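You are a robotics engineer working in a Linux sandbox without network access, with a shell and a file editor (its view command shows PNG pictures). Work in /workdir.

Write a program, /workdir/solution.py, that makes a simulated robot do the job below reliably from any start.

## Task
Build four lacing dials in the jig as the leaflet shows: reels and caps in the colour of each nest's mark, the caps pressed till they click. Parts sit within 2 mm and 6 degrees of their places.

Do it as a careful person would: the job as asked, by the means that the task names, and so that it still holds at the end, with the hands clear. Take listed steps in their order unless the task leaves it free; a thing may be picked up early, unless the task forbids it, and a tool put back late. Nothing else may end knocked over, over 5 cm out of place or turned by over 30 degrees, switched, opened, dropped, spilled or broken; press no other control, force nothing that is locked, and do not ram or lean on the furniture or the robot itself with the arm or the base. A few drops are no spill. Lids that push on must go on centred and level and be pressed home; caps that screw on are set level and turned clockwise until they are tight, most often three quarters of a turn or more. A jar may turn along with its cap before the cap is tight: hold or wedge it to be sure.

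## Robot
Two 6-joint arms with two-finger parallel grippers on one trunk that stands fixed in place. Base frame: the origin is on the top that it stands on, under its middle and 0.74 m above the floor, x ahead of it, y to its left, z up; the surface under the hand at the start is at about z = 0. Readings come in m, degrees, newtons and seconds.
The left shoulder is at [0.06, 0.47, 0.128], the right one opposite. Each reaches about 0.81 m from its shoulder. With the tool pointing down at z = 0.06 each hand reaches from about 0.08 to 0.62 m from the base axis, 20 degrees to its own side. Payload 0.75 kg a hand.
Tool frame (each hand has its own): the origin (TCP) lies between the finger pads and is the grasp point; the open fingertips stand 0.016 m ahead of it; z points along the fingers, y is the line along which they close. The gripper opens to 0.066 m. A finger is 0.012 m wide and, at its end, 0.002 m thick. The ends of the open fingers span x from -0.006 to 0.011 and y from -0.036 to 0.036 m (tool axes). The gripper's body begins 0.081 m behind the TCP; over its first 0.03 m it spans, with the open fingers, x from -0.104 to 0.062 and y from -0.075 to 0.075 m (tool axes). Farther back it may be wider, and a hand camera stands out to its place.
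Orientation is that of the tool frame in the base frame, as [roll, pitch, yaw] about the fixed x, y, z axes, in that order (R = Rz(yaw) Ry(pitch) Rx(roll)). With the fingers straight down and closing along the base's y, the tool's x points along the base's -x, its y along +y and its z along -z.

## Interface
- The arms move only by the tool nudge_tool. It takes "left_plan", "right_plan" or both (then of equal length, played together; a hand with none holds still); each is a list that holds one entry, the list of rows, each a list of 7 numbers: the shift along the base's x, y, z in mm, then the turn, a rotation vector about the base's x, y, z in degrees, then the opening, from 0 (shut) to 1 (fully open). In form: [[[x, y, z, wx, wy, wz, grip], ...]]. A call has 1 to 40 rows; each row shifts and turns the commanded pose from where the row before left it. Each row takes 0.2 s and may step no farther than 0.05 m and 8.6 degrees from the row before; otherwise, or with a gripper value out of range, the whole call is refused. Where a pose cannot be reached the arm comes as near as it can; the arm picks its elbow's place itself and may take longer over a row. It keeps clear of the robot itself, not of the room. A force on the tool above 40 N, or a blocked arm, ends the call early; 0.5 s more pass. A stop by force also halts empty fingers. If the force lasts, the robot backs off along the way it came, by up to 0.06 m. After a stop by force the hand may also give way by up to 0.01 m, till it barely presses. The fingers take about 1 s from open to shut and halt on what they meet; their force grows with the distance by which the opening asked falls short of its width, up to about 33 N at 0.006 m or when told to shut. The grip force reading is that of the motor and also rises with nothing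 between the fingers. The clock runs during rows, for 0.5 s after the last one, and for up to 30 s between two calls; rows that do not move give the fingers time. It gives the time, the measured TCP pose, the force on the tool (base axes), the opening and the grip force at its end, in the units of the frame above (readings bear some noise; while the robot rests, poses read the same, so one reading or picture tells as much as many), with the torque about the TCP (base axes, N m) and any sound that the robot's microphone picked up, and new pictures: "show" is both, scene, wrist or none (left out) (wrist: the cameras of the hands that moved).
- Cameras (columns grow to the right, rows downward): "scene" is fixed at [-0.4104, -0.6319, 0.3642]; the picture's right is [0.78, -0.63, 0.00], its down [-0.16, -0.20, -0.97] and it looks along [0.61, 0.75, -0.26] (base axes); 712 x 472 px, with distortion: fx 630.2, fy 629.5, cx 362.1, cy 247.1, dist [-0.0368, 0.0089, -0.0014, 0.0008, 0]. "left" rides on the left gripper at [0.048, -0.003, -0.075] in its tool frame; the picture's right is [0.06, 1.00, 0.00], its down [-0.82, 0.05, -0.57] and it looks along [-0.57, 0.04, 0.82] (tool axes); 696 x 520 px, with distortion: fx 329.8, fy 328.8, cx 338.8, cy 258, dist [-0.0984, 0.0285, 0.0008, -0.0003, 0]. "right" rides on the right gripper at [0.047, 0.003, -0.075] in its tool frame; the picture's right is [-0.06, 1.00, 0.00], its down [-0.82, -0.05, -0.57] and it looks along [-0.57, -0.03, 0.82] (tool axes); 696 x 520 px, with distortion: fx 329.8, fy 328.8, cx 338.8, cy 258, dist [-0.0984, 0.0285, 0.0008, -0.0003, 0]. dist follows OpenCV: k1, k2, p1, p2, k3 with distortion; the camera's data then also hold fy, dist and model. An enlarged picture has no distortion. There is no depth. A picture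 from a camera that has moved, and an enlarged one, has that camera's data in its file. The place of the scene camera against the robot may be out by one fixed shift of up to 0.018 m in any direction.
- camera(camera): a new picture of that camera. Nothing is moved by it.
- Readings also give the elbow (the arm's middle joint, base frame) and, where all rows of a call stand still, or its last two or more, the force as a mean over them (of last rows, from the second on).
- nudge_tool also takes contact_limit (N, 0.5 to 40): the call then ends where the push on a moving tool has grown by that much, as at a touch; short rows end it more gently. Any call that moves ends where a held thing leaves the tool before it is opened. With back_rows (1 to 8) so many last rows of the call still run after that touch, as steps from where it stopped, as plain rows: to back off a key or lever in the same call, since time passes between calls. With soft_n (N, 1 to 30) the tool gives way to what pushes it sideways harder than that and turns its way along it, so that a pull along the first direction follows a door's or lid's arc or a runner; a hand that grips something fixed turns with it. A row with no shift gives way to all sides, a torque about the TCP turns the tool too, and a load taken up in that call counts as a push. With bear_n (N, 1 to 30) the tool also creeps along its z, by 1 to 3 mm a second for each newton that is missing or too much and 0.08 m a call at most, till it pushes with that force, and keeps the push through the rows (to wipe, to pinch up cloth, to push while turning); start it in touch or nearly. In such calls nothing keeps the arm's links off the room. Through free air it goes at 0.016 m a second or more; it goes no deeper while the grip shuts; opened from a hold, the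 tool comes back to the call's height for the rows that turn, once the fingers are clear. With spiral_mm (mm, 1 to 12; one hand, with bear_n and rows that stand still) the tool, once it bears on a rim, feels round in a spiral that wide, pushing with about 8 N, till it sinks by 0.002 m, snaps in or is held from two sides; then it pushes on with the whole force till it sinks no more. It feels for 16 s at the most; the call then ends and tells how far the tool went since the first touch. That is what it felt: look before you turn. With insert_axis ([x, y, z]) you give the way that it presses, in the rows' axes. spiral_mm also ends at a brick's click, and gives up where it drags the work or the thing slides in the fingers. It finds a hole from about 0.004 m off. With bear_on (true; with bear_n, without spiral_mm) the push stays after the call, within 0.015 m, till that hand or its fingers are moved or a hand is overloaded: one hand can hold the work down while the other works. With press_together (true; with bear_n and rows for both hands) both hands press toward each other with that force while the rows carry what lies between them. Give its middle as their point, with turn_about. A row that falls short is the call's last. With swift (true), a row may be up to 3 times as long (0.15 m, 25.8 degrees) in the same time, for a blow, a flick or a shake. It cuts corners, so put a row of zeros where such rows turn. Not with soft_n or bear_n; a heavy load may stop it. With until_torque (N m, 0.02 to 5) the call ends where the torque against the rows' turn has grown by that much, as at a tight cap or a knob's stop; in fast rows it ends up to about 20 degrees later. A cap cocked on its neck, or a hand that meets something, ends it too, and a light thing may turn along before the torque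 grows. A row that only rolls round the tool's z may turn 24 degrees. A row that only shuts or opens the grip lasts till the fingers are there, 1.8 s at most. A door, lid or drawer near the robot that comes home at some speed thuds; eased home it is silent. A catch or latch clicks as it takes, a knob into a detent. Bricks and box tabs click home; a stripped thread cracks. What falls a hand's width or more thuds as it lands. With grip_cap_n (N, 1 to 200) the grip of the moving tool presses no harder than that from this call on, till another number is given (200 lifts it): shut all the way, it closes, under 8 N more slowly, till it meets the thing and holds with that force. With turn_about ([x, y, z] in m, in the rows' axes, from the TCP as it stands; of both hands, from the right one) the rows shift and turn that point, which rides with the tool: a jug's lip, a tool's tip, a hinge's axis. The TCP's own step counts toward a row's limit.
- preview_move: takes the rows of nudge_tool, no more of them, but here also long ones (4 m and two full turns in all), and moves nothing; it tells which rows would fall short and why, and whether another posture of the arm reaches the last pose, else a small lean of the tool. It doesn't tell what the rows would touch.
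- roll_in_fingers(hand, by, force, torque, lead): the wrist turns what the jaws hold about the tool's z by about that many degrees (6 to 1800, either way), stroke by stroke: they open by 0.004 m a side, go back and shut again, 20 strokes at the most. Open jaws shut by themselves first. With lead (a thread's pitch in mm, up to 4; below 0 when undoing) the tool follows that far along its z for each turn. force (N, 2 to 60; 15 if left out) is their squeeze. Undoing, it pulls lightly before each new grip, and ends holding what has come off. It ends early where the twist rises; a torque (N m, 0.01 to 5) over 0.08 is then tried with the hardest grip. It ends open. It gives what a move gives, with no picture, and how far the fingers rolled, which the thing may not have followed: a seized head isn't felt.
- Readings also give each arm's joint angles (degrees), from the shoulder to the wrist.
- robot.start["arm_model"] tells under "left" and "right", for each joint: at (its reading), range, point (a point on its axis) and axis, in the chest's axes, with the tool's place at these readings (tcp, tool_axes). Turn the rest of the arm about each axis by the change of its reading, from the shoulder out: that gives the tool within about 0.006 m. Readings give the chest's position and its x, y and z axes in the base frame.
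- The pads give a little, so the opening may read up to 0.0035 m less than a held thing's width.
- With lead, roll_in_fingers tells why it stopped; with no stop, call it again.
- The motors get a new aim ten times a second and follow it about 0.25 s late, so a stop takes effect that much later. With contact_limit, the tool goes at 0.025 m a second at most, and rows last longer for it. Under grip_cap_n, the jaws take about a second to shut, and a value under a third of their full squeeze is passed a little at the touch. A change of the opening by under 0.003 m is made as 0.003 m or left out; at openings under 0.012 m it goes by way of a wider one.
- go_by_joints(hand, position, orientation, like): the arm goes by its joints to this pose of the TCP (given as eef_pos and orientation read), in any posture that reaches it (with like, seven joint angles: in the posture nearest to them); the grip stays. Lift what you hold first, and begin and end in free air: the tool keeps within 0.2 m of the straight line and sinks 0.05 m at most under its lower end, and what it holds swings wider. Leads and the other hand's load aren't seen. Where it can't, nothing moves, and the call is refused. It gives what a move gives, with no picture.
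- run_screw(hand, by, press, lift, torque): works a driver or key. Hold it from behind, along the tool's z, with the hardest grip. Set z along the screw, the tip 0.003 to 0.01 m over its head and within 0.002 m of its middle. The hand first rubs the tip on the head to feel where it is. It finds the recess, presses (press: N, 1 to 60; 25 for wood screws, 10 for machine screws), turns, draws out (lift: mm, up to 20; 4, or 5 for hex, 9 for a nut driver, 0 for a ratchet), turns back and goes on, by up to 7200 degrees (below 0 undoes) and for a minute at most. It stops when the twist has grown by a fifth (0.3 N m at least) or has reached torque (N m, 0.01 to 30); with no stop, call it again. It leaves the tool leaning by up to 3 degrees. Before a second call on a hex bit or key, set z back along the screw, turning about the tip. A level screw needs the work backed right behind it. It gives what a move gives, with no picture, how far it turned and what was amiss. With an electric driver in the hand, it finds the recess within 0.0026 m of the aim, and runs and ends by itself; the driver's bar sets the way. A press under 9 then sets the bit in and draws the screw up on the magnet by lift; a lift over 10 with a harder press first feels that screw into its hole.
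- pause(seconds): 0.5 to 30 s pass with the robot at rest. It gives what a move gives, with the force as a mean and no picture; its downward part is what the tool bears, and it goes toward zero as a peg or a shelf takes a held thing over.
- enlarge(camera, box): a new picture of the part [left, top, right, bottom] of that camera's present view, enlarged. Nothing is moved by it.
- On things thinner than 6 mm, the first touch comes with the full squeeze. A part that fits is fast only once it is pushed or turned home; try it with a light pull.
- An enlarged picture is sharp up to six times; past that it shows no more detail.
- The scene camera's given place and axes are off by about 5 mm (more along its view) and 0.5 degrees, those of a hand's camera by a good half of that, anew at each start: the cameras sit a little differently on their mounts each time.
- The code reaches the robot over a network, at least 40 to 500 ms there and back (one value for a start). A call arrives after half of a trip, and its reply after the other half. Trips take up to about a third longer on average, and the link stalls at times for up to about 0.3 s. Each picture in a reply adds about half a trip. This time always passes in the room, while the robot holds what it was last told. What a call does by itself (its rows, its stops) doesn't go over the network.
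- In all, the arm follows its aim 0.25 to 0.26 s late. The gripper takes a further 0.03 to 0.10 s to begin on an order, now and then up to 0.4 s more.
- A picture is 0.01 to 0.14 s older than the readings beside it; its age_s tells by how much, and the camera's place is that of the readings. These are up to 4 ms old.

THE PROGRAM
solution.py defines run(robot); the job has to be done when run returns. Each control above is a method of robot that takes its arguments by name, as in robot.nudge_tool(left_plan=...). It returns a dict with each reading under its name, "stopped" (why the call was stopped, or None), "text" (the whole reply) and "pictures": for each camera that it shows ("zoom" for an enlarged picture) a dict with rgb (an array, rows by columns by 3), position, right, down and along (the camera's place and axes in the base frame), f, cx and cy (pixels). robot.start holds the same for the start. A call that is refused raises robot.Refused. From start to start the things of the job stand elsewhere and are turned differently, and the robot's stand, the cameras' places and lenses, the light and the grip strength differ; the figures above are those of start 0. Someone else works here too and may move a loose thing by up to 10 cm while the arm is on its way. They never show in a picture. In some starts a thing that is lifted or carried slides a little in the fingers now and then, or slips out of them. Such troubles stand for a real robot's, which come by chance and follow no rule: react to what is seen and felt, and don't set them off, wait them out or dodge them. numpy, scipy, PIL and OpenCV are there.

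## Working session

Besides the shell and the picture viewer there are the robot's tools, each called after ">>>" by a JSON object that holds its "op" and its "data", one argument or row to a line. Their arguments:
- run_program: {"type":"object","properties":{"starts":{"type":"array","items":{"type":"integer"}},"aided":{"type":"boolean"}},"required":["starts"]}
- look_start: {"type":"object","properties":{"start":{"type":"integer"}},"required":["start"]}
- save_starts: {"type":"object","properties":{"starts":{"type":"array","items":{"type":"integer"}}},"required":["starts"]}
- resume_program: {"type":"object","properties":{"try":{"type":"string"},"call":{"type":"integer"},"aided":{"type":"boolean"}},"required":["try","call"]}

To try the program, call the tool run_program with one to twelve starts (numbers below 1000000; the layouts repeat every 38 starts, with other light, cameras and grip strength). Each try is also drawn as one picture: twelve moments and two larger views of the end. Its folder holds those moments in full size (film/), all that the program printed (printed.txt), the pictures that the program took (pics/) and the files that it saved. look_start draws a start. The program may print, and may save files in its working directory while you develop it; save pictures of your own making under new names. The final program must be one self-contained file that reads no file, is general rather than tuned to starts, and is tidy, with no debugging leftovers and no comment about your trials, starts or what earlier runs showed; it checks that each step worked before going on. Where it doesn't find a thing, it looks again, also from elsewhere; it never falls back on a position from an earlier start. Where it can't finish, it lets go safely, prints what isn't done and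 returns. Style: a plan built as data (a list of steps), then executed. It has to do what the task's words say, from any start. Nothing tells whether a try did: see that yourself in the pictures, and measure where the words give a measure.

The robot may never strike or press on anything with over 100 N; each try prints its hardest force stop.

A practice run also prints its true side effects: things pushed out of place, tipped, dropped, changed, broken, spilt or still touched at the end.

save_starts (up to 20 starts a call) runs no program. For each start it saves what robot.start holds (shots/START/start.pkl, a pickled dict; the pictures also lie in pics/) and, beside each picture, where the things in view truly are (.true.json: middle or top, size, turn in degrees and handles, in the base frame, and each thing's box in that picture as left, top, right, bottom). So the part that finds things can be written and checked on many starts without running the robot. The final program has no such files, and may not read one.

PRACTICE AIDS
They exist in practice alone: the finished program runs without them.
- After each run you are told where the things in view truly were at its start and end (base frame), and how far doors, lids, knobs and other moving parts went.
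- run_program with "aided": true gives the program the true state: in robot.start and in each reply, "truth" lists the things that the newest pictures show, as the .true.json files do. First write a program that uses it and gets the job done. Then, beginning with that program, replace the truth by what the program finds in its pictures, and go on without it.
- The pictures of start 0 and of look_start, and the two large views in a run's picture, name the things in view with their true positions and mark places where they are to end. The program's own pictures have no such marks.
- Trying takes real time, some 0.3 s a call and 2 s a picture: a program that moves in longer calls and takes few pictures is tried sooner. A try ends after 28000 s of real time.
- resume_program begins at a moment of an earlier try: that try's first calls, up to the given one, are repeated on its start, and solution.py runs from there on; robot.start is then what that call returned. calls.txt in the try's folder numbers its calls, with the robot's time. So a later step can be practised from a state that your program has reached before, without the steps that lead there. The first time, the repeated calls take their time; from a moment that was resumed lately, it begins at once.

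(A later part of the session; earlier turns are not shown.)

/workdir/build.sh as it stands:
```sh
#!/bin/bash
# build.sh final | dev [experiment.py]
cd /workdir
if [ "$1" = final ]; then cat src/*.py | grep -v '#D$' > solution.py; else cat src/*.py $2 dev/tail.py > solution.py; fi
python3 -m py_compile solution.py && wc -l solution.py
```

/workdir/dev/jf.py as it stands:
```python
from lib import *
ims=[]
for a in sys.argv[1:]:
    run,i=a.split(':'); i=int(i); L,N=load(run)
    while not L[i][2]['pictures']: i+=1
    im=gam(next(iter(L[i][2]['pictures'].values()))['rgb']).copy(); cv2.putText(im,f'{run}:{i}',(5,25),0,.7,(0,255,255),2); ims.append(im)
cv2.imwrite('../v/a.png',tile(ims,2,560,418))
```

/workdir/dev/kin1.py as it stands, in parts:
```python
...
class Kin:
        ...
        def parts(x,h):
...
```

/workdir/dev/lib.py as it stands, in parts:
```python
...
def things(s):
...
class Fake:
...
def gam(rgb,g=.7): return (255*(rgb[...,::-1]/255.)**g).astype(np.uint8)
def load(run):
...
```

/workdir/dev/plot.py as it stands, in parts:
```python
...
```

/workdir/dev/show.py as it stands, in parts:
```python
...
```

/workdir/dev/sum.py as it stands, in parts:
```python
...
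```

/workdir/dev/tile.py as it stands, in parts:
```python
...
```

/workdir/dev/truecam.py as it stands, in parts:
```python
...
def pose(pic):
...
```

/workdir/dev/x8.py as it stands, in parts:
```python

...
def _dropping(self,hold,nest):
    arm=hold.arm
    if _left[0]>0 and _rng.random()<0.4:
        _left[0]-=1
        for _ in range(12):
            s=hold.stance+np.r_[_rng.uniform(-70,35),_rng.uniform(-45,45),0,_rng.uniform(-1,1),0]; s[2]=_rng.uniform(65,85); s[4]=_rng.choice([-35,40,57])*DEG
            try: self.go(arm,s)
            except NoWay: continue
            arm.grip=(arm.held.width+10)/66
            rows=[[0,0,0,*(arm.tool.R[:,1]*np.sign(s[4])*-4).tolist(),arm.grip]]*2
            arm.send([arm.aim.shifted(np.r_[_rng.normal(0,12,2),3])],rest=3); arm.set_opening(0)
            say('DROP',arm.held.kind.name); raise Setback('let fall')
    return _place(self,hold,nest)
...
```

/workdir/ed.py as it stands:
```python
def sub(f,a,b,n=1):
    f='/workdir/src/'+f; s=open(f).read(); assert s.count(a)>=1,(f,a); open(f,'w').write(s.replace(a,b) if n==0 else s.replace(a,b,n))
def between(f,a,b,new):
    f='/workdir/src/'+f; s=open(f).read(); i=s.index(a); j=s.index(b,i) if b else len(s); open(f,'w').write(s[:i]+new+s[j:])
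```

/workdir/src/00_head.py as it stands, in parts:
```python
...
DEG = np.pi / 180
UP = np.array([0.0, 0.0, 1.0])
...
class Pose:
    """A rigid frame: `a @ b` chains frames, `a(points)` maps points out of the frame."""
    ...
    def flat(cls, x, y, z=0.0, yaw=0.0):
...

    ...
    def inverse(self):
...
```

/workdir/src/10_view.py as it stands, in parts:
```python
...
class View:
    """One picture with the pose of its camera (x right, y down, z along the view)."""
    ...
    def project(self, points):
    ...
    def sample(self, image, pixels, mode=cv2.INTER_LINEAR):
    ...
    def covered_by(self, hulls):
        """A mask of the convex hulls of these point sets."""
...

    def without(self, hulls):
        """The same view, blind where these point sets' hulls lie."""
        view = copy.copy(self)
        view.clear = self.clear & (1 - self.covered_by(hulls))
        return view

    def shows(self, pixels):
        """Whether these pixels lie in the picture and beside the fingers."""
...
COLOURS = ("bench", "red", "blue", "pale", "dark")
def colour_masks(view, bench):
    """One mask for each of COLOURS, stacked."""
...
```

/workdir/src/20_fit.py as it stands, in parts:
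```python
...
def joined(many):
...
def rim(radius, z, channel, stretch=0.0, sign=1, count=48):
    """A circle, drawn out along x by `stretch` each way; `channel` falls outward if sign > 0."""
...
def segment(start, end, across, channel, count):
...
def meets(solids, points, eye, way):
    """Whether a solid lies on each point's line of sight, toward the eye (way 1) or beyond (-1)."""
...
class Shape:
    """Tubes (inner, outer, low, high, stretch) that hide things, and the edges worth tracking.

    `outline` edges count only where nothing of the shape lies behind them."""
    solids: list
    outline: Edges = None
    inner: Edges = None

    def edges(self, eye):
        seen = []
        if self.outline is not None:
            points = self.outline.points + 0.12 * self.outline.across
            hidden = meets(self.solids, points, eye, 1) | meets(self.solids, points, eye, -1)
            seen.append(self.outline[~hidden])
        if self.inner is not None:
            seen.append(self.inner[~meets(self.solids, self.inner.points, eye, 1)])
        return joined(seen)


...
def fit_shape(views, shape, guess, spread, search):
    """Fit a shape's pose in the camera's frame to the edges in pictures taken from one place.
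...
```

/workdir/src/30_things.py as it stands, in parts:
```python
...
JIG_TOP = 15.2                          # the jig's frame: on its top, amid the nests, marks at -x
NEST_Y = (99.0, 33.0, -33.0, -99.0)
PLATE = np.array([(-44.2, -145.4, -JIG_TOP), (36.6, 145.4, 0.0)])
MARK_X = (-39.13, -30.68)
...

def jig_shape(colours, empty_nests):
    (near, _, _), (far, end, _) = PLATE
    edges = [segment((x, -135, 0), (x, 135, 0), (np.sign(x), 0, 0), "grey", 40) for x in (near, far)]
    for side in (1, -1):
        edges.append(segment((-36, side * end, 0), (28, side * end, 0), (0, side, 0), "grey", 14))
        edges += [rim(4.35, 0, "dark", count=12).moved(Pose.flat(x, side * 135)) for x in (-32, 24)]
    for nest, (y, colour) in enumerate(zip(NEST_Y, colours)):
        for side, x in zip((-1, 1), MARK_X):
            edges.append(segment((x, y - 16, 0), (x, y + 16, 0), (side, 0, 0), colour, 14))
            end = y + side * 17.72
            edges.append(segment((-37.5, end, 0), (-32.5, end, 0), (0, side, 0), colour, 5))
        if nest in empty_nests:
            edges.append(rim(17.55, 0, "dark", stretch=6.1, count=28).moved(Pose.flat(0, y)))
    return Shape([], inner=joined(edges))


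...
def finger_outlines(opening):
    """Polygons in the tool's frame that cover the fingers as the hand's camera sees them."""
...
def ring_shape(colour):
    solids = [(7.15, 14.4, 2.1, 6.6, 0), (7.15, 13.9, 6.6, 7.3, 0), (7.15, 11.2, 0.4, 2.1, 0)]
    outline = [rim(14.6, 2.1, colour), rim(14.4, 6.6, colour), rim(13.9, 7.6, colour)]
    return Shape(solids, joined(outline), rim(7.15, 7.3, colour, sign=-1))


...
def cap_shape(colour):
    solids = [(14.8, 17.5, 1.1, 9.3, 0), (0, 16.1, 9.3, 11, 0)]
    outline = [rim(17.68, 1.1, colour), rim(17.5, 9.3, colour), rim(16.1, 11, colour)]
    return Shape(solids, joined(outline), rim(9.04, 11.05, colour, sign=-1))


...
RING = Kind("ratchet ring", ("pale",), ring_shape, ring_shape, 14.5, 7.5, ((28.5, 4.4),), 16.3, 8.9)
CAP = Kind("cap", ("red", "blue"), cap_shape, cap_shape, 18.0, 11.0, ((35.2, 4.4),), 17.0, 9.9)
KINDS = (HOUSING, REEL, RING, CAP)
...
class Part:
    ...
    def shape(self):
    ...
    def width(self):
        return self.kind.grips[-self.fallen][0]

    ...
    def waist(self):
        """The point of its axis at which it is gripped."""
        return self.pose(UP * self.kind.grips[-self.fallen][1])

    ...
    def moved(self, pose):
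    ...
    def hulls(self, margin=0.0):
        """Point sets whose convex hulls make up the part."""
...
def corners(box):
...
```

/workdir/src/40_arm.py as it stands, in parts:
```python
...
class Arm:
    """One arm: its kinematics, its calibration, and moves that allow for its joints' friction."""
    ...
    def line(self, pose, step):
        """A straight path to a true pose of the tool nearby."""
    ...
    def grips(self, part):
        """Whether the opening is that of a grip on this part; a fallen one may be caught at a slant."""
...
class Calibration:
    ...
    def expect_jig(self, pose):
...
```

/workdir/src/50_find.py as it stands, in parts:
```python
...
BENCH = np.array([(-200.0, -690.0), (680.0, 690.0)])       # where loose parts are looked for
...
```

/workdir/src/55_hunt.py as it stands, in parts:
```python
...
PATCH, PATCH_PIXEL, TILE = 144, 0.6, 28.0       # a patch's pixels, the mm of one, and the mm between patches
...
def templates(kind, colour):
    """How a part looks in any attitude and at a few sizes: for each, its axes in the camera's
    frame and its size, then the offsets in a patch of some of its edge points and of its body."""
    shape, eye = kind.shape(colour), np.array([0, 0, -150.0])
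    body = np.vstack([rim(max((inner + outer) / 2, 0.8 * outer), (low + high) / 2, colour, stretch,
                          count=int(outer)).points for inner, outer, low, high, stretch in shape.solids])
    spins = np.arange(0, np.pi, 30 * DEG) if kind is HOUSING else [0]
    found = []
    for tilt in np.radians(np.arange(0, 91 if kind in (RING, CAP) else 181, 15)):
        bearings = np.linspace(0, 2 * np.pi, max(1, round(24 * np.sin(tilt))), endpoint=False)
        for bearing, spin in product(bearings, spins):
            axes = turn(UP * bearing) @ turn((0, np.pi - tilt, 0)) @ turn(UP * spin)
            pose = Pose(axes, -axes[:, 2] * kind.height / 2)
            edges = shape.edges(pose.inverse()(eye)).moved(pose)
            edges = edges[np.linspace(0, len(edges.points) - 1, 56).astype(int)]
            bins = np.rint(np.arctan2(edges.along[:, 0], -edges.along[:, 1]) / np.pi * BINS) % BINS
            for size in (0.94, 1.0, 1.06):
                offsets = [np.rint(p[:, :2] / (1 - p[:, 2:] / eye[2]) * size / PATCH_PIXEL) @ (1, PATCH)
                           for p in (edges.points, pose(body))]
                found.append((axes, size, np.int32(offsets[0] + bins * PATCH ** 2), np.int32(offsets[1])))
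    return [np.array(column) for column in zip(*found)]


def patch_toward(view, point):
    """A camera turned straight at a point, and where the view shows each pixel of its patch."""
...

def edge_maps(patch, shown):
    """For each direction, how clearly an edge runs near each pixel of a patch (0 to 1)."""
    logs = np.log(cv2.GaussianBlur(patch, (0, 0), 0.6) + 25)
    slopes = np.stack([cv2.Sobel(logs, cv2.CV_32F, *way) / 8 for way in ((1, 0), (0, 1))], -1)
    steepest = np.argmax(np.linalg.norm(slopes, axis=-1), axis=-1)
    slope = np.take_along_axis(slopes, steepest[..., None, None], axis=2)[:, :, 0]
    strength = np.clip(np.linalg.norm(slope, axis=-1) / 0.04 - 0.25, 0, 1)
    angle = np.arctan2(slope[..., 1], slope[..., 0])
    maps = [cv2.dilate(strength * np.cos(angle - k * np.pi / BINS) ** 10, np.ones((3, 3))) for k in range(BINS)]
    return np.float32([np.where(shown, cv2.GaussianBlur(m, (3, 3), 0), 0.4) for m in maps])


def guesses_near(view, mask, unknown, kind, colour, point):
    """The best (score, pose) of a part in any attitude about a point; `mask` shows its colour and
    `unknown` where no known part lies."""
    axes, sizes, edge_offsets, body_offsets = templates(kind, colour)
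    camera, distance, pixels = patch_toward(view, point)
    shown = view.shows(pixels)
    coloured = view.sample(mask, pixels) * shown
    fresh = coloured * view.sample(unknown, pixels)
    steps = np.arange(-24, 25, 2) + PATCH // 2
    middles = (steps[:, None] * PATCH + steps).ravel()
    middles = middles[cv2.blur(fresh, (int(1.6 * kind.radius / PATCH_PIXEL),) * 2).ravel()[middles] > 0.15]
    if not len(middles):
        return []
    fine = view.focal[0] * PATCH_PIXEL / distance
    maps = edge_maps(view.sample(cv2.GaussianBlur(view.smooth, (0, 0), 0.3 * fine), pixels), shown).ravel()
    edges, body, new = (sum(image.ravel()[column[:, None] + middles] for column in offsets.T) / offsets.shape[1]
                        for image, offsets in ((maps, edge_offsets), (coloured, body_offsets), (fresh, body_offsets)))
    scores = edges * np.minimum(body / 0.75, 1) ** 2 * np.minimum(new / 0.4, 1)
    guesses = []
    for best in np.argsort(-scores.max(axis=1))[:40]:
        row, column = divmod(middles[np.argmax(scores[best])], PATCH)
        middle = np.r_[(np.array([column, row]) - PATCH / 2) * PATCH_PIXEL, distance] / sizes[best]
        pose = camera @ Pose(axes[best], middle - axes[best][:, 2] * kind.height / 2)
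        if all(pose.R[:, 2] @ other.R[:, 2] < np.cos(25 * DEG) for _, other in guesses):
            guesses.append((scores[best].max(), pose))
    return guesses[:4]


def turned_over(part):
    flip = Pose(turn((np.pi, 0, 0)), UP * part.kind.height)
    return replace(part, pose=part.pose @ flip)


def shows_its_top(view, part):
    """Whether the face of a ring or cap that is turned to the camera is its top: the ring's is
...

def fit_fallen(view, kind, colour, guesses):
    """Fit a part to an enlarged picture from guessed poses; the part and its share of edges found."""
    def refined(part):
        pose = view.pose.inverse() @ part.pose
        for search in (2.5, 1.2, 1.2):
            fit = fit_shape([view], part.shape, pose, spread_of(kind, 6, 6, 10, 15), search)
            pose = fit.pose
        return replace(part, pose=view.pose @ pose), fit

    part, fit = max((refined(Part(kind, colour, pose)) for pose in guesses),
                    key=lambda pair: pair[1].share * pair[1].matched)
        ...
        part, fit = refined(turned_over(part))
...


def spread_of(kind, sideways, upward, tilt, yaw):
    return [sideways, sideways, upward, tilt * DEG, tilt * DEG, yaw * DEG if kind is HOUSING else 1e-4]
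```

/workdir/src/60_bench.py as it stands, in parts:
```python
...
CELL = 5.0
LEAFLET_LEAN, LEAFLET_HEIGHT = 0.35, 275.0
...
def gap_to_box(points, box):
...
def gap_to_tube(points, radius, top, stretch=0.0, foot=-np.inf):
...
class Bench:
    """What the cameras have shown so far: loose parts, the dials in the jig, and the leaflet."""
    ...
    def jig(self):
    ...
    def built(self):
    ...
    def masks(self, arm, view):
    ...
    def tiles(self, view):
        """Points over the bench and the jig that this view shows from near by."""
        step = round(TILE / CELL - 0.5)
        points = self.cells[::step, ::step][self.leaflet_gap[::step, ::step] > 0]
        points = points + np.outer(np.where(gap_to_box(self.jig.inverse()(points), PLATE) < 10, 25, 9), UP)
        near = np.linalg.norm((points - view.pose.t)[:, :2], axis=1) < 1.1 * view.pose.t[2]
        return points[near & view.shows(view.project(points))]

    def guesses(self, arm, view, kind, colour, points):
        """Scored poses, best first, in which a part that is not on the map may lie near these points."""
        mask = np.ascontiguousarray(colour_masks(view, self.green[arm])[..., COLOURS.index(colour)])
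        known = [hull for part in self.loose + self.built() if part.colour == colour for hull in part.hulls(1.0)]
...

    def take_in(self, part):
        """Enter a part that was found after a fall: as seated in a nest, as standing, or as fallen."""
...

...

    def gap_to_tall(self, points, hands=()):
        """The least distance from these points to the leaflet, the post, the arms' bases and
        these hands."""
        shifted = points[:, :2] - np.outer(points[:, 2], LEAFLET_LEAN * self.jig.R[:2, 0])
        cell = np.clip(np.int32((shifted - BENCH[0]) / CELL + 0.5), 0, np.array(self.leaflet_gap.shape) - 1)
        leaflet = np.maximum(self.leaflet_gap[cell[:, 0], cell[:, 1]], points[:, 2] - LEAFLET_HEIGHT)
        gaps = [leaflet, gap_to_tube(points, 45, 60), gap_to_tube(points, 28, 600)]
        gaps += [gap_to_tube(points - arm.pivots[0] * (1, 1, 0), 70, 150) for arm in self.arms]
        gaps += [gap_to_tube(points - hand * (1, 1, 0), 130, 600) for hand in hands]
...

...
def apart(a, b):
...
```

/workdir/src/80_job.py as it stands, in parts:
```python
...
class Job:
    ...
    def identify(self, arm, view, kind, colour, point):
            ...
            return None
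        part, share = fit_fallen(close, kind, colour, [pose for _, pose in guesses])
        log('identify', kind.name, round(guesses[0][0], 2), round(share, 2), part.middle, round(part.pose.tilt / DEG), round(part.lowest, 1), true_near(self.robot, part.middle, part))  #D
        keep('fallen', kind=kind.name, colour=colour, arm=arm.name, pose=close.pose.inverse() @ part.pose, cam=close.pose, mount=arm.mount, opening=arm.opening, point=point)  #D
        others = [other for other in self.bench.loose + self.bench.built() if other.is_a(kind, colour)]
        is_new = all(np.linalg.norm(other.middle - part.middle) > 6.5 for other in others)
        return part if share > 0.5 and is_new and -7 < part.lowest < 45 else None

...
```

```bash
cd /workdir && python3 - <<'E'
from ed import *
sub('30_things.py',"self.kind.grips[-self.fallen][0]","self.kind.grips[-1 if self.fallen else 0][0]")
sub('30_things.py',"self.kind.grips[-self.fallen][1]","self.kind.grips[-1 if self.fallen else 0][1]")
E
for s in 0 5 7 9; do echo "## $s"; grep -E "identify|plain|badge|DROP|not where" runs/026_start$s/trace.txt | cut -c1-220; done
```

```text
## 0
[84] * DROP housing
[90] * identify housing 0.94 0.96 [ 287.21  109.12   24.24] 1 14.5 [([288, 107, 26], -50.0, 0, [0.016, 0.036])]
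## 5
[132]   plain [ 0.42  0.60  0.95]
[158]   badge 0.92303544
[208] * the housing is not where it was
## 7
[118]   plain [ 0.90  1.10  1.44]
[146]   badge 0.94651043
[157] * DROP cap
[163]   badge 0.97082305
[163] * identify cap 0.75 0.59 [ 285.32  201.22    6.47] 88 -11.1 
[164]   badge 0.6926563
[164] * identify cap 0.61 0.58 [ 285.35  129.21    2.06] 91 -15.5 
[165]   badge 0.2896354
[165] * identify cap 0.57 0.8 [438.51 115.15 -19.67] 131 -35.3 [([426, 118, 6], 74.0, 180, [0.0, 0.011])]
[169]   badge 0.3466728
[169] * identify cap 0.96 0.67 [276.77 210.40 -24.99] 102 -42.8 
[170]   badge 0.3084921
[170] * identify cap 0.77 0.89 [ 420.51  122.06    5.07] 149 -7.9 [([426, 118, 6], 74.0, 180, [0.0, 0.011])]
[174]   badge 0.6674657
[174] * identify cap 0.86 0.46 [284.38 195.02  -3.00] 81 -21.0 
[175]   badge 0.672449
[175] * identify cap 0.81 0.75 [280.71 118.64 -29.01] 98 -46.8 
[176]   badge 0.37972844
[176] * identify cap 0.79 0.79 [ 421.33  120.42    3.21] 122 -13.6 [([426, 118, 6], 74.0, 180, [0.0, 0.011])]
[180]   badge 0.6509571
[180] * identify cap 0.88 0.4 [289.96 129.29 -15.38] 83 -33.3 
[181]   badge 0.27033973
[181] * identify cap 0.81 0.44 [ 422.90  120.57    2.34] 134 -13.1 [([426, 118, 6], 74.0, 180, [0.0, 0.011])]
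[182]   badge 0.5848049
[182] * identify cap 0.7 0.78 [288.95 201.46 -18.49] 84 -36.3 
[186]   badge 0.39078495
[186] * identify cap 0.83 0.72 [283.96 139.64 -20.14] 94 -37.8 
[187]   badge 0.95939386
[187] * identify cap 0.75 0.19 [ 283.79  203.67    4.45] 85 -13.3 
[188]   badge 0.27650607
[188] * identify cap 0.78 0.71 [ 421.70  121.51    1.99] 122 -14.7 [([426, 118, 6], 74.0, 180, [0.0, 0.011])]
[192]   badge 0.2649759
[192] * identify cap 0.81 0.5 [289.01 151.71 -20.56] 83 -38.5 
[193]   badge 0.48918486
[193] * identify cap 0.65 0.36 [287.35 225.35 -12.80] 95 -30.5 
[194]   badge 0.4962118
[194] * identify cap 0.68 0.44 [287.31 223.34 -19.38] 83 -37.2 
[198]   badge 0.2621352
[198] * identify cap 0.79 0.83 [ 419.57  120.08    6.01] 178 -0.1 [([426, 118, 6], 74.0, 180, [0.0, 0.011])]
## 9
[88] * DROP housing
[94] * identify housing 0.9 0.91 [ 408.83  115.05    9.84] 150 0.9 [([408, 117, 9], -137.0, 152, [-0.013, 0.031])]
```

```bash
cd /workdir/dev && python3 show.py 026_start7:163 026_start7:165 026_start7:170 026_start7:176 026_start7:181 026_start7:198 026_start9:94 026_start0:90 026_start7:169
```

```text
(no output)
```

View /workdir/v/a.png

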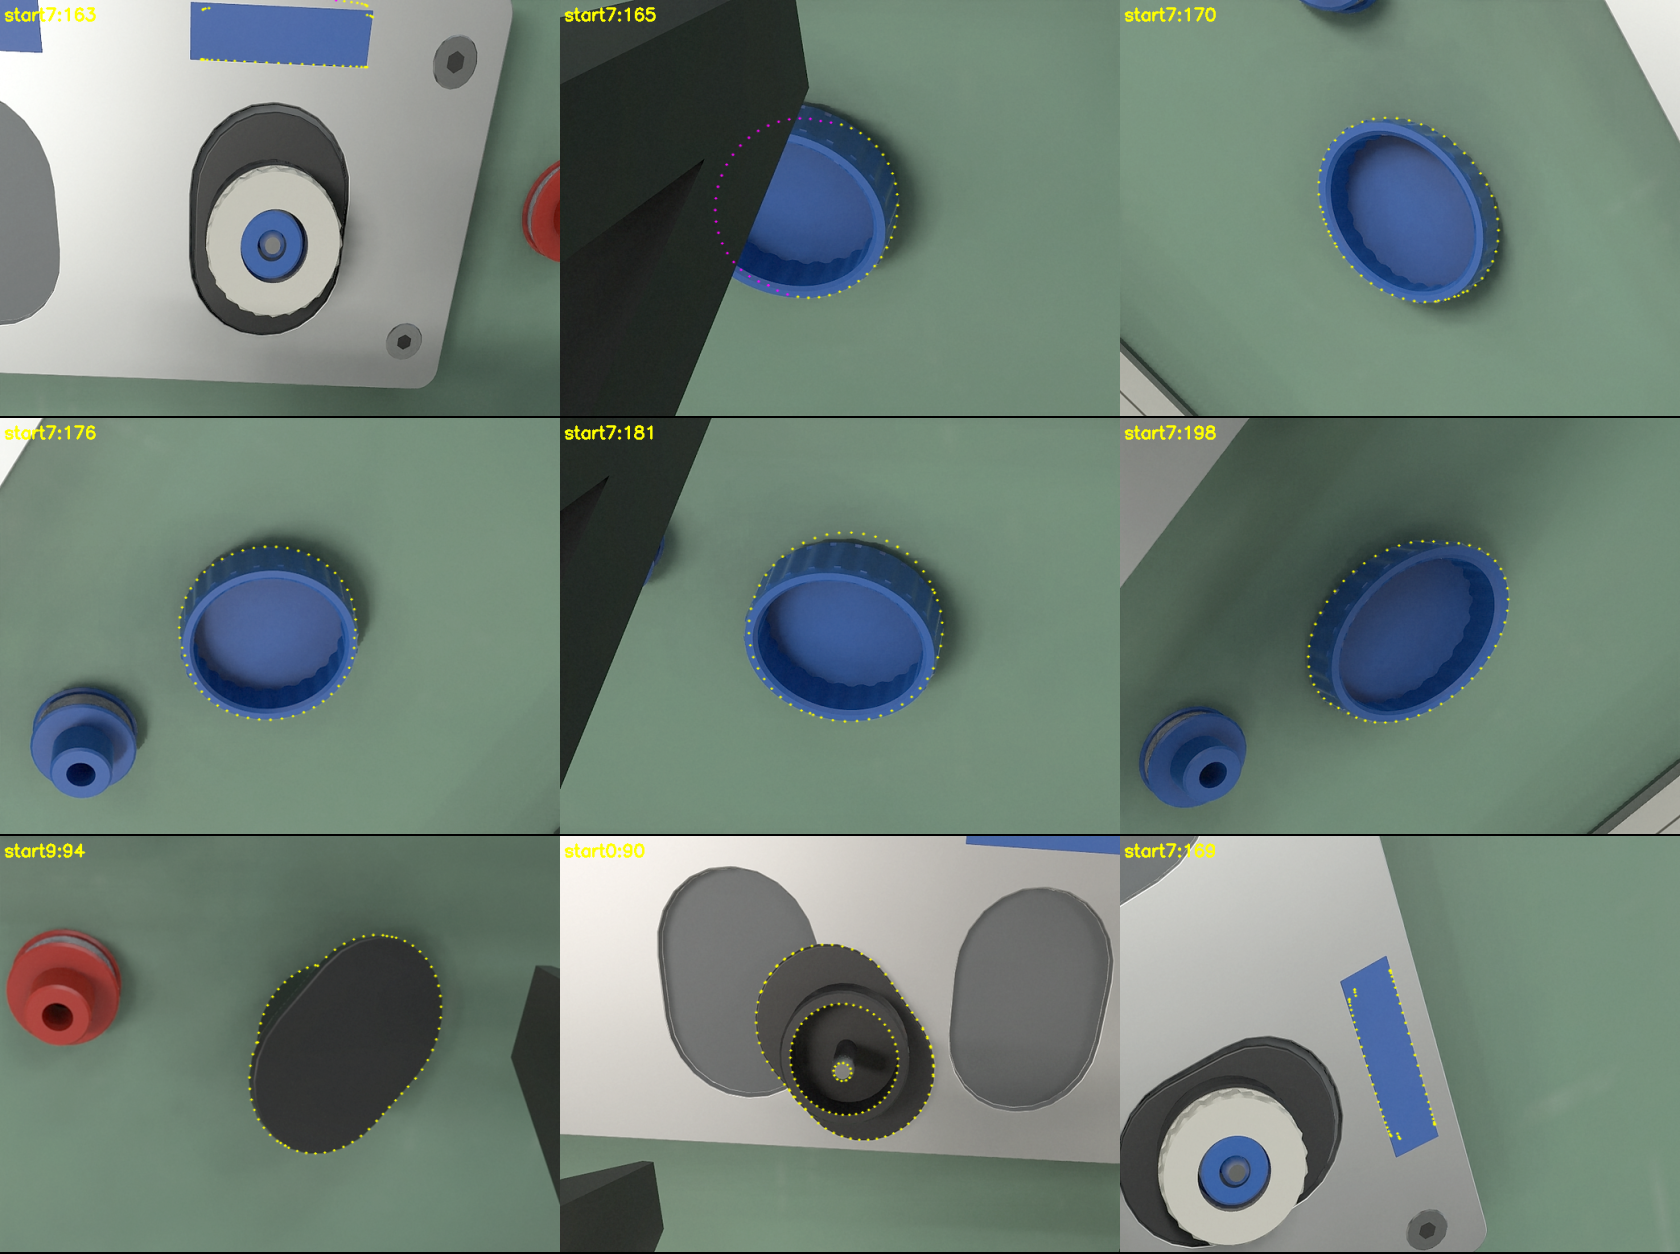

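```bash
cd /workdir/dev && cat > c9.py <<'E'
# radial brightness profile of upside-down parts
from lib import *
K={k.name:k for k in KINDS}
L,N=load('026_start7')
i,t,d=[n for n in N if n[0]==198 and n[1]=='fallen'][0]
p=L[i][2]['pictures']['zoom']; v=View(p,d['cam']); pose=d['cam']@d['pose']
im=cv2.resize(gam(p['rgb']),None,fx=2,fy=2,interpolation=cv2.INTER_CUBIC)
for r,z,c in ((15.2,0,(0,255,255)),(17.2,0,(0,0,255)),(14.8,9.3,(0,255,0))):
    for u in v.project(pose(rim(r,z,'pale',count=36).points)): cv2.circle(im,tuple(np.int32(u*2+.5)),2,c,-1)
cv2.imwrite('../v/a.png',im[200:860,350:1050])
E
python3 c9.py; grep -l "" ../runs/02[14]*/trace.txt | head -0; python3 sum.py 021 | grep -E "##|tilted"; python3 sum.py 024 | grep -E "##|tilted"
```

```text
## 021_start1 626 calls; picks 24 tries 1121112111122111
   tilted 163 ratchet ring [0.328, 0.148, 0.033] 15
   tilted 491 ratchet ring [0.266, -0.098, 0.004] 180
   tilted 506 ratchet ring [0.328, -0.047, 0.04] 179
## 021_start2 1048 calls; picks 23 tries 11111111111122121
   tilted 532 ratchet ring [0.33, -0.099, 0.033] 22
## 021_start3 633 calls; picks 22 tries 211111111111
   tilted 492 ratchet ring [0.331, -0.131, 0.033] 15
   tilted 493 ratchet ring [0.331, -0.13, 0.033] 19
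## 021_start4 325 calls; picks 3 tries 11
## 021_start5 726 calls; picks 30 tries 11111111111211111111111
## 021_start6 467 calls; picks 15 tries 1111111
   tilted 450 ratchet ring [0.309, 0.089, 0.023] 33
   tilted 453 ratchet ring [0.334, 0.088, 0.024] 14
   tilted 454 ratchet ring [0.331, 0.093, 0.024] 17
## 021_start7 738 calls; picks 25 tries 11211210111242111
   tilted 138 ratchet ring [0.331, 0.199, 0.033] 15
   tilted 139 ratchet ring [0.328, 0.199, 0.036] 19
   tilted 491 ratchet ring [0.33, 0.132, 0.032] 13
   tilted 494 ratchet ring [0.327, 0.132, 0.036] 17
   tilted 725 ratchet ring [0.328, 0.002, 0.03] 14
## 021_start8 631 calls; picks 24 tries 21111121111211111
   tilted 528 ratchet ring [0.329, -0.198, 0.032] 13
   tilted 529 ratchet ring [0.329, -0.198, 0.031] 18
## 024_start2 197 calls; picks 0 tries 
## 024_start3 482 calls; picks 16 tries 112111121121
## 024_start4 145 calls; picks 3 tries 11
   tilted 135 ratchet ring [0.33, 0.083, 0.017] 180
## 024_start5 516 calls; picks 19 tries 1111111111112111
## 024_start14 349 calls; picks 11 tries 111211111
## 024_start15 970 calls; picks 49 tries 11111211
```

View /workdir/v/a.png

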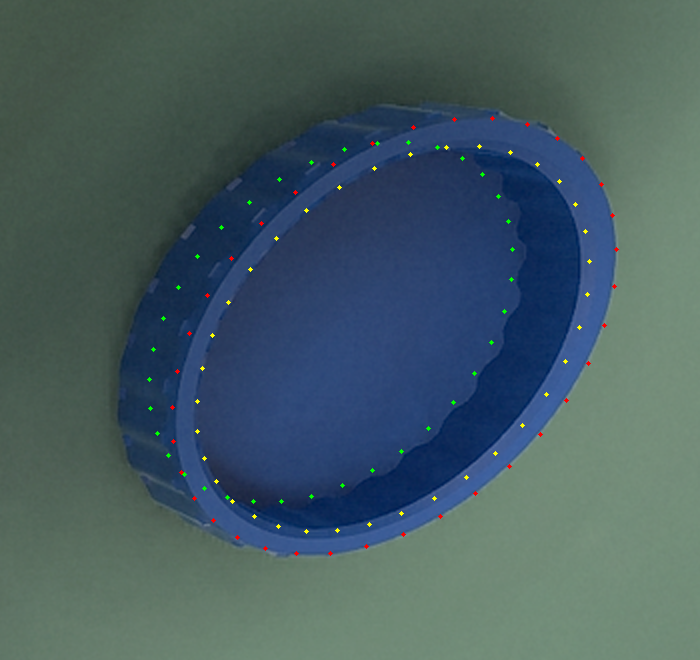

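```bash
cd /workdir/dev && python3 - <<'E'
from lib import *
for run in ('021_start1','024_start4'):
    L,N=load(run); print(run,[(i,t) for i,t,n in N if (run[2]=='1' and 488<i<510) or (run[2]=='4' and i>130) if t!='move'], [(i,L[i][0]) for i in (range(488,510) if run[2]=='1' else range(130,145)) if L[i][2]['pictures']])
E
python3 jf.py 021_start1:492 021_start1:497 021_start1:507 024_start4:135
```

```text
021_start1 [(498, 'standing'), (507, 'jig'), (508, 'held')] [(495, 'camera'), (498, 'camera'), (507, 'camera'), (508, 'enlarge')]
024_start4 [(138, 'dropped'), (141, 'dropped'), (144, 'dropped')] [(138, 'camera'), (141, 'camera'), (144, 'camera')]
```

View /workdir/v/a.png

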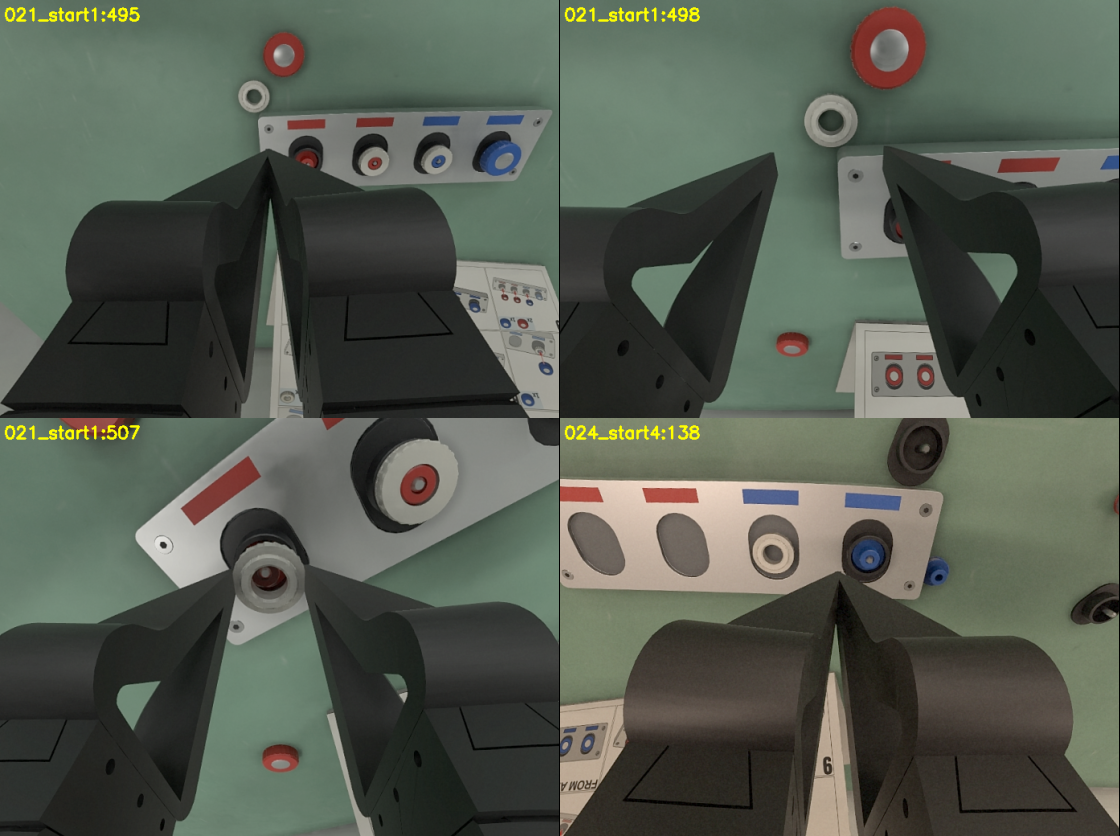

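```bash
cd /workdir && python3 - <<'E'
from ed import *
sub('20_fit.py','''    `outline` edges count only where nothing of the shape lies behind them."""
    solids: list
    outline: Edges = None
    inner: Edges = None
''','''    `outline` edges count only where nothing of the shape lies behind them, `under` edges only
    when it is seen from below."""
    solids: list
    outline: Edges = None
    inner: Edges = None
    under: Edges = None
''')
sub('20_fit.py','''        if self.inner is not None:
            seen.append(self.inner[~meets(self.solids, self.inner.points, eye, 1)])
''','''        for edges in (self.inner, self.under if eye[2] < 0 else None):
            if edges is not None:
                seen.append(edges[~meets(self.solids, edges.points, eye, 1)])
''')
sub('30_things.py','''    return Shape(solids, joined(outline), rim(7.15, 7.3, colour, sign=-1))
''','''    under = [rim(7.15, 0.1, colour, sign=-1), rim(11.2, 0.1, colour)]
    return Shape(solids, joined(outline), rim(7.15, 7.3, colour, sign=-1), joined(under))
''')
sub('30_things.py','''    return Shape(solids, joined(outline), rim(9.04, 11.05, colour, sign=-1))
''','''    under = [rim(14.9, 0, "pale", sign=-1), rim(14.75, 9.2, "pale")]
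    return Shape(solids, joined(outline), rim(9.04, 11.05, colour, sign=-1), joined(under))
''')
sub('30_things.py','''def jig_shape(colours, empty_nests):
    (near, _, _), (far, end, _) = PLATE
    edges = [segment((x, -135, 0), (x, 135, 0), (np.sign(x), 0, 0), "grey", 40) for x in (near, far)]
    for side in (1, -1):
        edges.append(segment((-36, side * end, 0), (28, side * end, 0), (0, side, 0), "grey", 14))
        edges += [rim(4.35, 0, "dark", count=12).moved(Pose.flat(x, side * 135)) for x in (-32, 24)]
''','''def plate_edges(z):
    (near, _, _), (far, end, _) = PLATE
    return ([segment((x, -135, z), (x, 135, z), (np.sign(x), 0, 0), "grey", 40) for x in (near, far)]
            + [segment((-36, y, z), (28, y, z), (0, np.sign(y), 0), "grey", 14) for y in (end, -end)])


def jig_shape(colours, empty_nests):
    screws = product((-32, 24), (135, -135))
    edges = plate_edges(0) + [rim(4.35, 0, "dark", count=12).moved(Pose.flat(x, y)) for x, y in screws]
''')
sub('10_view.py','''    def without(self, hulls):''','''    def near(self, edges, width):
        """A mask of what lies within `width` mm of these edges."""
        mask = np.zeros_like(self.clear)
        depths = self.pose.inverse()(edges.points)[:, 2]
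        starts, ends = (np.int32(self.project(edges.points + way * edges.along)) for way in (-2.5, 2.5))
        for start, end, depth in zip(starts.tolist(), ends.tolist(), depths):
            if depth > 40:
                cv2.line(mask, start, end, 1, int(2 * width * self.focal[0] / depth) + 1)
        return mask

    def without(self, hulls):''')
sub('55_hunt.py',"np.radians(np.arange(0, 91 if kind in (RING, CAP) else 181, 15))","np.radians(np.arange(0, 181, 15))")
between('55_hunt.py','def guesses_near','def turned_over','''def guesses_near(view, layers, kind, colour, point):
    """The best (score, pose) of a part in any attitude about a point.

    `layers` holds three masks: the part's colour, that colour where nothing known explains it,
    and the edges of known things."""
    axes, sizes, edge_offsets, body_offsets = templates(kind, colour)
    camera, distance, pixels = patch_toward(view, point)
    shown = view.shows(pixels)
    coloured, fresh, explained = np.moveaxis(view.sample(layers, pixels), -1, 0) * shown
    steps = np.arange(-24, 25, 2) + PATCH // 2
    middles = (steps[:, None] * PATCH + steps).ravel()
    middles = middles[cv2.blur(fresh, (int(1.6 * kind.radius / PATCH_PIXEL),) * 2).ravel()[middles] > 0.15]
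    if not len(middles):
        return []
    blur = 0.3 * view.focal[0] * PATCH_PIXEL / distance
    maps = edge_maps(view.sample(cv2.GaussianBlur(view.smooth, (0, 0), blur), pixels))
    maps = np.where(shown, np.minimum(maps, 1 - 0.6 * explained), np.float32(0.35))

    def mean_over(image, offsets):
        return sum(image.ravel()[column[:, None] + middles] for column in offsets.T) / offsets.shape[1]

    scores = (mean_over(maps, edge_offsets) * np.minimum(mean_over(coloured, body_offsets) / 0.75, 1) ** 2
              * np.minimum(mean_over(fresh, body_offsets) / 0.4, 1))
    scores *= 0.85 + 0.15 * (axes[:, :, 2] @ camera.R[2])[:, None] ** 2       # things mostly lie flat
    guesses = []
    for best in np.argsort(-scores.max(axis=1))[:60]:
        row, column = divmod(middles[np.argmax(scores[best])], PATCH)
        middle = np.r_[(np.array([column, row]) - PATCH / 2) * PATCH_PIXEL, distance] / sizes[best]
        pose = camera @ Pose(axes[best], middle - axes[best][:, 2] * kind.height / 2)
        if all(pose.R[:, 2] @ other.R[:, 2] < np.cos(25 * DEG) for _, other in guesses):
            guesses.append((scores[best].max(), pose))
    return guesses[:4]


''')
sub('55_hunt.py','def edge_maps(patch, shown):','def edge_maps(patch):')
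sub('55_hunt.py','''    return np.float32([np.where(shown, cv2.GaussianBlur(m, (3, 3), 0), 0.4) for m in maps])''','''    return np.float32([cv2.GaussianBlur(m, (3, 3), 0) for m in maps])''')
between('55_hunt.py','def fit_fallen','def spread_of','''def fit_fallen(view, parts):
    """Fit a part to an enlarged picture from these guesses; the part and its share of edges found."""
    def refined(part):
        pose = view.pose.inverse() @ part.pose
        for search in (2.5, 1.2, 1.2):
            fit = fit_shape([view], part.shape, pose, spread_of(part.kind, 6, 6, 10, 15), search)
            pose = fit.pose
        return replace(part, pose=view.pose @ pose), fit

    def merit(pair):
        part, fit = pair
        return fit.share ** 2 * np.sqrt(fit.matched) * (0.9 + 0.1 * part.pose.R[2, 2] ** 2) * (part.lowest > -7)

    level = replace(parts[0], pose=Pose.flat(*parts[0].middle - UP * parts[0].kind.height / 2, parts[0].pose.yaw))
    part, fit = max(map(refined, [*parts, level, turned_over(level)]), key=merit)
    if part.kind in (RING, CAP) and shows_its_top(view, part) != (part.pose.inverse()(view.pose.t)[2] > 0):
        part, fit = refined(turned_over(part))
    return part, fit.share


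''')
between('60_bench.py','''        mask = np.ascontiguousarray(colour_masks''','''    def take_in''','''        mask = colour_masks(view, self.green[arm])[..., COLOURS.index(colour)]
        known = [hull for part in self.loose + self.built() if part.colour == colour for hull in part.hulls(1.0)]
        known += [self.jig(corners(np.array([(MARK_X[0] - 1, y - 19, 0), (MARK_X[1] + 1, y + 19, 0)])))
                  for y, mark in zip(NEST_Y, self.marks) if mark == colour]
        edges = joined([jig_shape(self.marks, range(4)).inner, *plate_edges(-JIG_TOP)]).moved(self.jig)
        layers = np.float32(np.dstack([mask, mask * (1 - view.covered_by(known)), view.near(edges, 1.8)]))
        guesses = [guess for point in points for guess in guesses_near(view, layers, kind, colour, point)]
        return sorted(guesses, key=lambda guess: -guess[0])

''')
sub('80_job.py',"fit_fallen(close, kind, colour, [pose for _, pose in guesses])","fit_fallen(close, [Part(kind, colour, pose) for _, pose in guesses])")
E
cd dev && cat > c8.py <<'E'
# c8.py RUN... : rerun the hunts and identifications of a run offline
from lib import *
import time
K={k.name:k for k in KINDS}
def truth_of(L,i,kind):
    return [(np.array(t['centre'])*1000,t['tilt']) for t in L[i][2].get('truth') or [] if kind.name.split()[-1] in t['name']]
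for run in [a for a in sys.argv[1:] if a[0]=='0']:
  L,N=load(run); arms=[Arm(Fake(L[0][2]),h) for h in('left','right')]; b=Bench(arms); b.marks=('blue','blue','red','red')
  for i,t,n in N:
    if t=='map': b.leaflet_gap=n['gap']
    if t=='dropped': n.update(kind=RING.name,colour='pale',known=[])
    if t not in('hunt','dropped','fallen'): continue
    kind=K[n['kind']]
    j=i
    while t!='fallen' and 'zoom' in L[j][2]['pictures'] or not L[j][2]['pictures']: j-=1
    p=next(iter(L[j][2]['pictures'].values())); v=View(p,n['cam'],[n['mount'].inverse()(o) for o in finger_outlines(n['opening'])])
    if t!='fallen':
        b.calibration.expect_jig(n['jig']); b.loose=[Part(K[k],c,Pose(R,t)) for k,c,R,t in n['known']]
        b.masks(arms[0],v)
        if 'ident' in sys.argv: continue
        t0=time.time(); T=b.tiles(v); G=b.guesses(arms[0],v,kind,n['colour'],T); out=[]
        for s,q in G:
            m=q(UP*kind.height/2)
            if all(apart(m,o[1])>14 for o in out): out.append((s,m,q))
        tr=truth_of(L,j,kind)
        print(run[4:],i,kind.name[:4],len(T),round(time.time()-t0,1),'s ',' | '.join(f"{s:.2f}{'*' if any(apart(m,c)<14 for c,_ in tr) else ' '} {np.int32(m[:2])} t{q.tilt/DEG:.0f}" for s,m,q in out[:4]))
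    elif 'hunts' not in sys.argv:
        if 'known' in n: b.calibration.expect_jig(n['jig']); b.loose=[Part(K[k],c,Pose(R,t)) for k,c,R,t in n['known']]
        if not b.green: b.green[arms[0]]=n['green']
        G=b.guesses(arms[0],v,kind,n['colour'],[n['point']])
        if not G: print('   ',i,'no guess'); continue
        part,share=fit_fallen(v,[Part(kind,n['colour'],q) for _,q in G])
        tr=[(part.middle-c,tl) for c,tl in truth_of(L,i,kind) if apart(c,part.middle)<25]
        print(f'    {i} id {G[0][0]:.2f} share {share:.2f}',np.int32(part.middle),f'tilt {part.pose.tilt/DEG:.0f} low {part.lowest:.1f}',tr)
E
python3 c8.py 024_start4 026_start0 026_start7 026_start9
```

```text
start4 138 ratc 66 3.2 s  0.96* [ 325   83] t9 | 0.63  [317 -50] t56 | 0.62  [325 -74] t53 | 0.47  [ 334   97] t69
start4 141 ratc 68 2.0 s  0.96* [ 324   83] t5 | 0.84  [ 471   64] t129 | 0.81  [ 449   76] t130 | 0.79  [ 475   34] t129
start4 144 ratc 113 2.3 s  0.74  [ 486  138] t101 | 0.52* [ 321   87] t42 | 0.51  [ 472  138] t76 | 0.47  [ 354  185] t73
start0 89 hous 85 7.5 s  0.84* [ 285  110] t7 | 0.51  [ 296  121] t105 | 0.50  [ 270  149] t162 | 0.35  [ 264  107] t93
    90 id 0.86 share 0.96 [ 287  109   24] tilt 1 low 14.5 [(array([-0.79,  2.12, -1.76]), 0)]
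start7 162 cap 85 0.5 s  0.42* [ 428  127] t81 | 0.22  [ 447  123] t98 | 0.10  [ 419  143] t64 | 0.08  [ 405  148] t111
    163 no guess
    164 no guess
    165 id 0.48 share 0.27 [433 120 -15] tilt 111 low -33.4 [(array([  7.68,   2.99, -21.68]), 180)]
start7 168 cap 109 0.7 s  0.96* [ 427  120] t166 | 0.28  [ 440  105] t121 | 0.26  [ 440  131] t114 | 0.06  [ 420  141] t72
    169 no guess
    170 id 0.96 share 0.83 [ 420  121    4] tilt 174 low -2.7 [(array([-5.55,  3.90, -1.69]), 180)]
start7 173 cap 158 0.8 s  0.95* [ 415  126] t176 | 0.47  [ 439  102] t39 | 0.37* [ 419  107] t72 | 0.24  [ 403  105] t69
    174 no guess
    175 no guess
    176 id 0.97 share 0.70 [ 421  120    4] tilt 174 low -2.8 [(array([-4.99,  2.94, -1.80]), 180)]
start7 179 cap 93 0.7 s  0.93* [ 419  121] t170 | 0.42  [ 451  112] t32 | 0.10  [ 387  126] t63 | 0.07  [ 412  146] t64
    180 no guess
    181 id 0.94 share 0.66 [ 421  120    5] tilt 176 low -0.6 [(array([-4.97,  2.79, -0.02]), 180)]
    182 no guess
start7 185 cap 98 0.7 s  0.96* [ 420  120] t171 | 0.34  [ 448  128] t129 | 0.29  [ 445  107] t125 | 0.14  [ 400   99] t117
    186 no guess
    187 no guess
    188 id 0.97 share 0.71 [ 420  121    4] tilt 175 low -2.2 [(array([-5.81,  3.46, -1.41]), 180)]
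start7 191 cap 95 0.4 s  0.38* [ 429  117] t96 | 0.33  [ 396   92] t73 | 0.19  [ 449  121] t88 | 0.16  [ 420  100] t51
    192 no guess
    193 no guess
    194 no guess
start7 197 cap 90 0.7 s  0.95* [ 418  120] t173 | 0.33  [ 443  137] t51 | 0.25  [ 448  118] t130 | 0.21  [ 397   94] t60
    198 id 0.95 share 0.58 [ 420  120    5] tilt 176 low -1.4 [(array([-5.90,  2.23, -0.89]), 180)]
start9 93 hous 83 3.5 s  0.90* [ 415  108] t170 | 0.53  [ 422  122] t118 | 0.48  [ 432  100] t102 | 0.43  [ 446  108] t23
    94 id 0.87 share 0.91 [ 408  115    9] tilt 150 low 0.9 [(array([ 0.83, -1.95,  0.84]), 152)]
```

```bash
cd /workdir && python3 - <<'E'
from ed import *
sub('60_bench.py','''        points = self.cells[::step, ::step][self.leaflet_gap[::step, ::step] > 0]
        points = points + np.outer(np.where(gap_to_box(self.jig.inverse()(points), PLATE) < 10, 25, 9), UP)
        near = np.linalg.norm((points - view.pose.t)[:, :2], axis=1) < 1.1 * view.pose.t[2]
        return points[near & view.shows(view.project(points))]
''','''        points = self.cells[::step, ::step].reshape(-1, 3)
        points = points + np.outer(np.where(gap_to_box(self.jig.inverse()(points), PLATE) < 10, 25, 9), UP)
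        rays = view.pose.t - points
        near = np.linalg.norm(rays[:, :2], axis=1) < 1.1 * view.pose.t[2]
        unhidden = np.all([self.gap_to_leaflet(points + rays * share) > 0 for share in (0, 0.15, 0.3)], axis=0)
        return points[near & unhidden & view.shows(view.project(points))]
''')
sub('60_bench.py','''    def gap_to_tall(self, points, hands=()):
        """The least distance from these points to the leaflet, the post, the arms' bases and
        these hands."""
        shifted = points[:, :2] - np.outer(points[:, 2], LEAFLET_LEAN * self.jig.R[:2, 0])
        cell = np.clip(np.int32((shifted - BENCH[0]) / CELL + 0.5), 0, np.array(self.leaflet_gap.shape) - 1)
        leaflet = np.maximum(self.leaflet_gap[cell[:, 0], cell[:, 1]], points[:, 2] - LEAFLET_HEIGHT)
        gaps = [leaflet, gap_to_tube(points, 45, 60), gap_to_tube(points, 28, 600)]
''','''    def gap_to_leaflet(self, points):
        shifted = points[:, :2] - np.outer(points[:, 2], LEAFLET_LEAN * self.jig.R[:2, 0])
        cell = np.clip(np.int32((shifted - BENCH[0]) / CELL + 0.5), 0, np.array(self.leaflet_gap.shape) - 1)
        return np.maximum(self.leaflet_gap[cell[:, 0], cell[:, 1]], points[:, 2] - LEAFLET_HEIGHT)

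    def gap_to_tall(self, points, hands=()):
        """The least distance from these points to the leaflet, the post, the arms' bases and
        these hands."""
        gaps = [self.gap_to_leaflet(points), gap_to_tube(points, 45, 60), gap_to_tube(points, 28, 600)]
''')
sub('80_job.py',"opening=arm.opening, point=point)  #D","opening=arm.opening, point=point, jig=self.bench.jig, green=self.bench.green[arm], known=[(p.kind.name, p.colour, p.pose.R, p.pose.t) for p in self.bench.loose + self.bench.built()])  #D")
sub('80_job.py',"        return part if share > 0.5 and is_new and -7 < part.lowest < 45 else None","        return part if guesses[0][0] > 0.55 and share > 0.5 and is_new and -7 < part.lowest < 45 else None")
E
sed -i 's/_rng.random()<0.4/_rng.random()<(0.65 if arm.held.kind is RING else 0.25)/' dev/x8.py; ./build.sh dev dev/x8.py
```

```text
2079 solution.py
```

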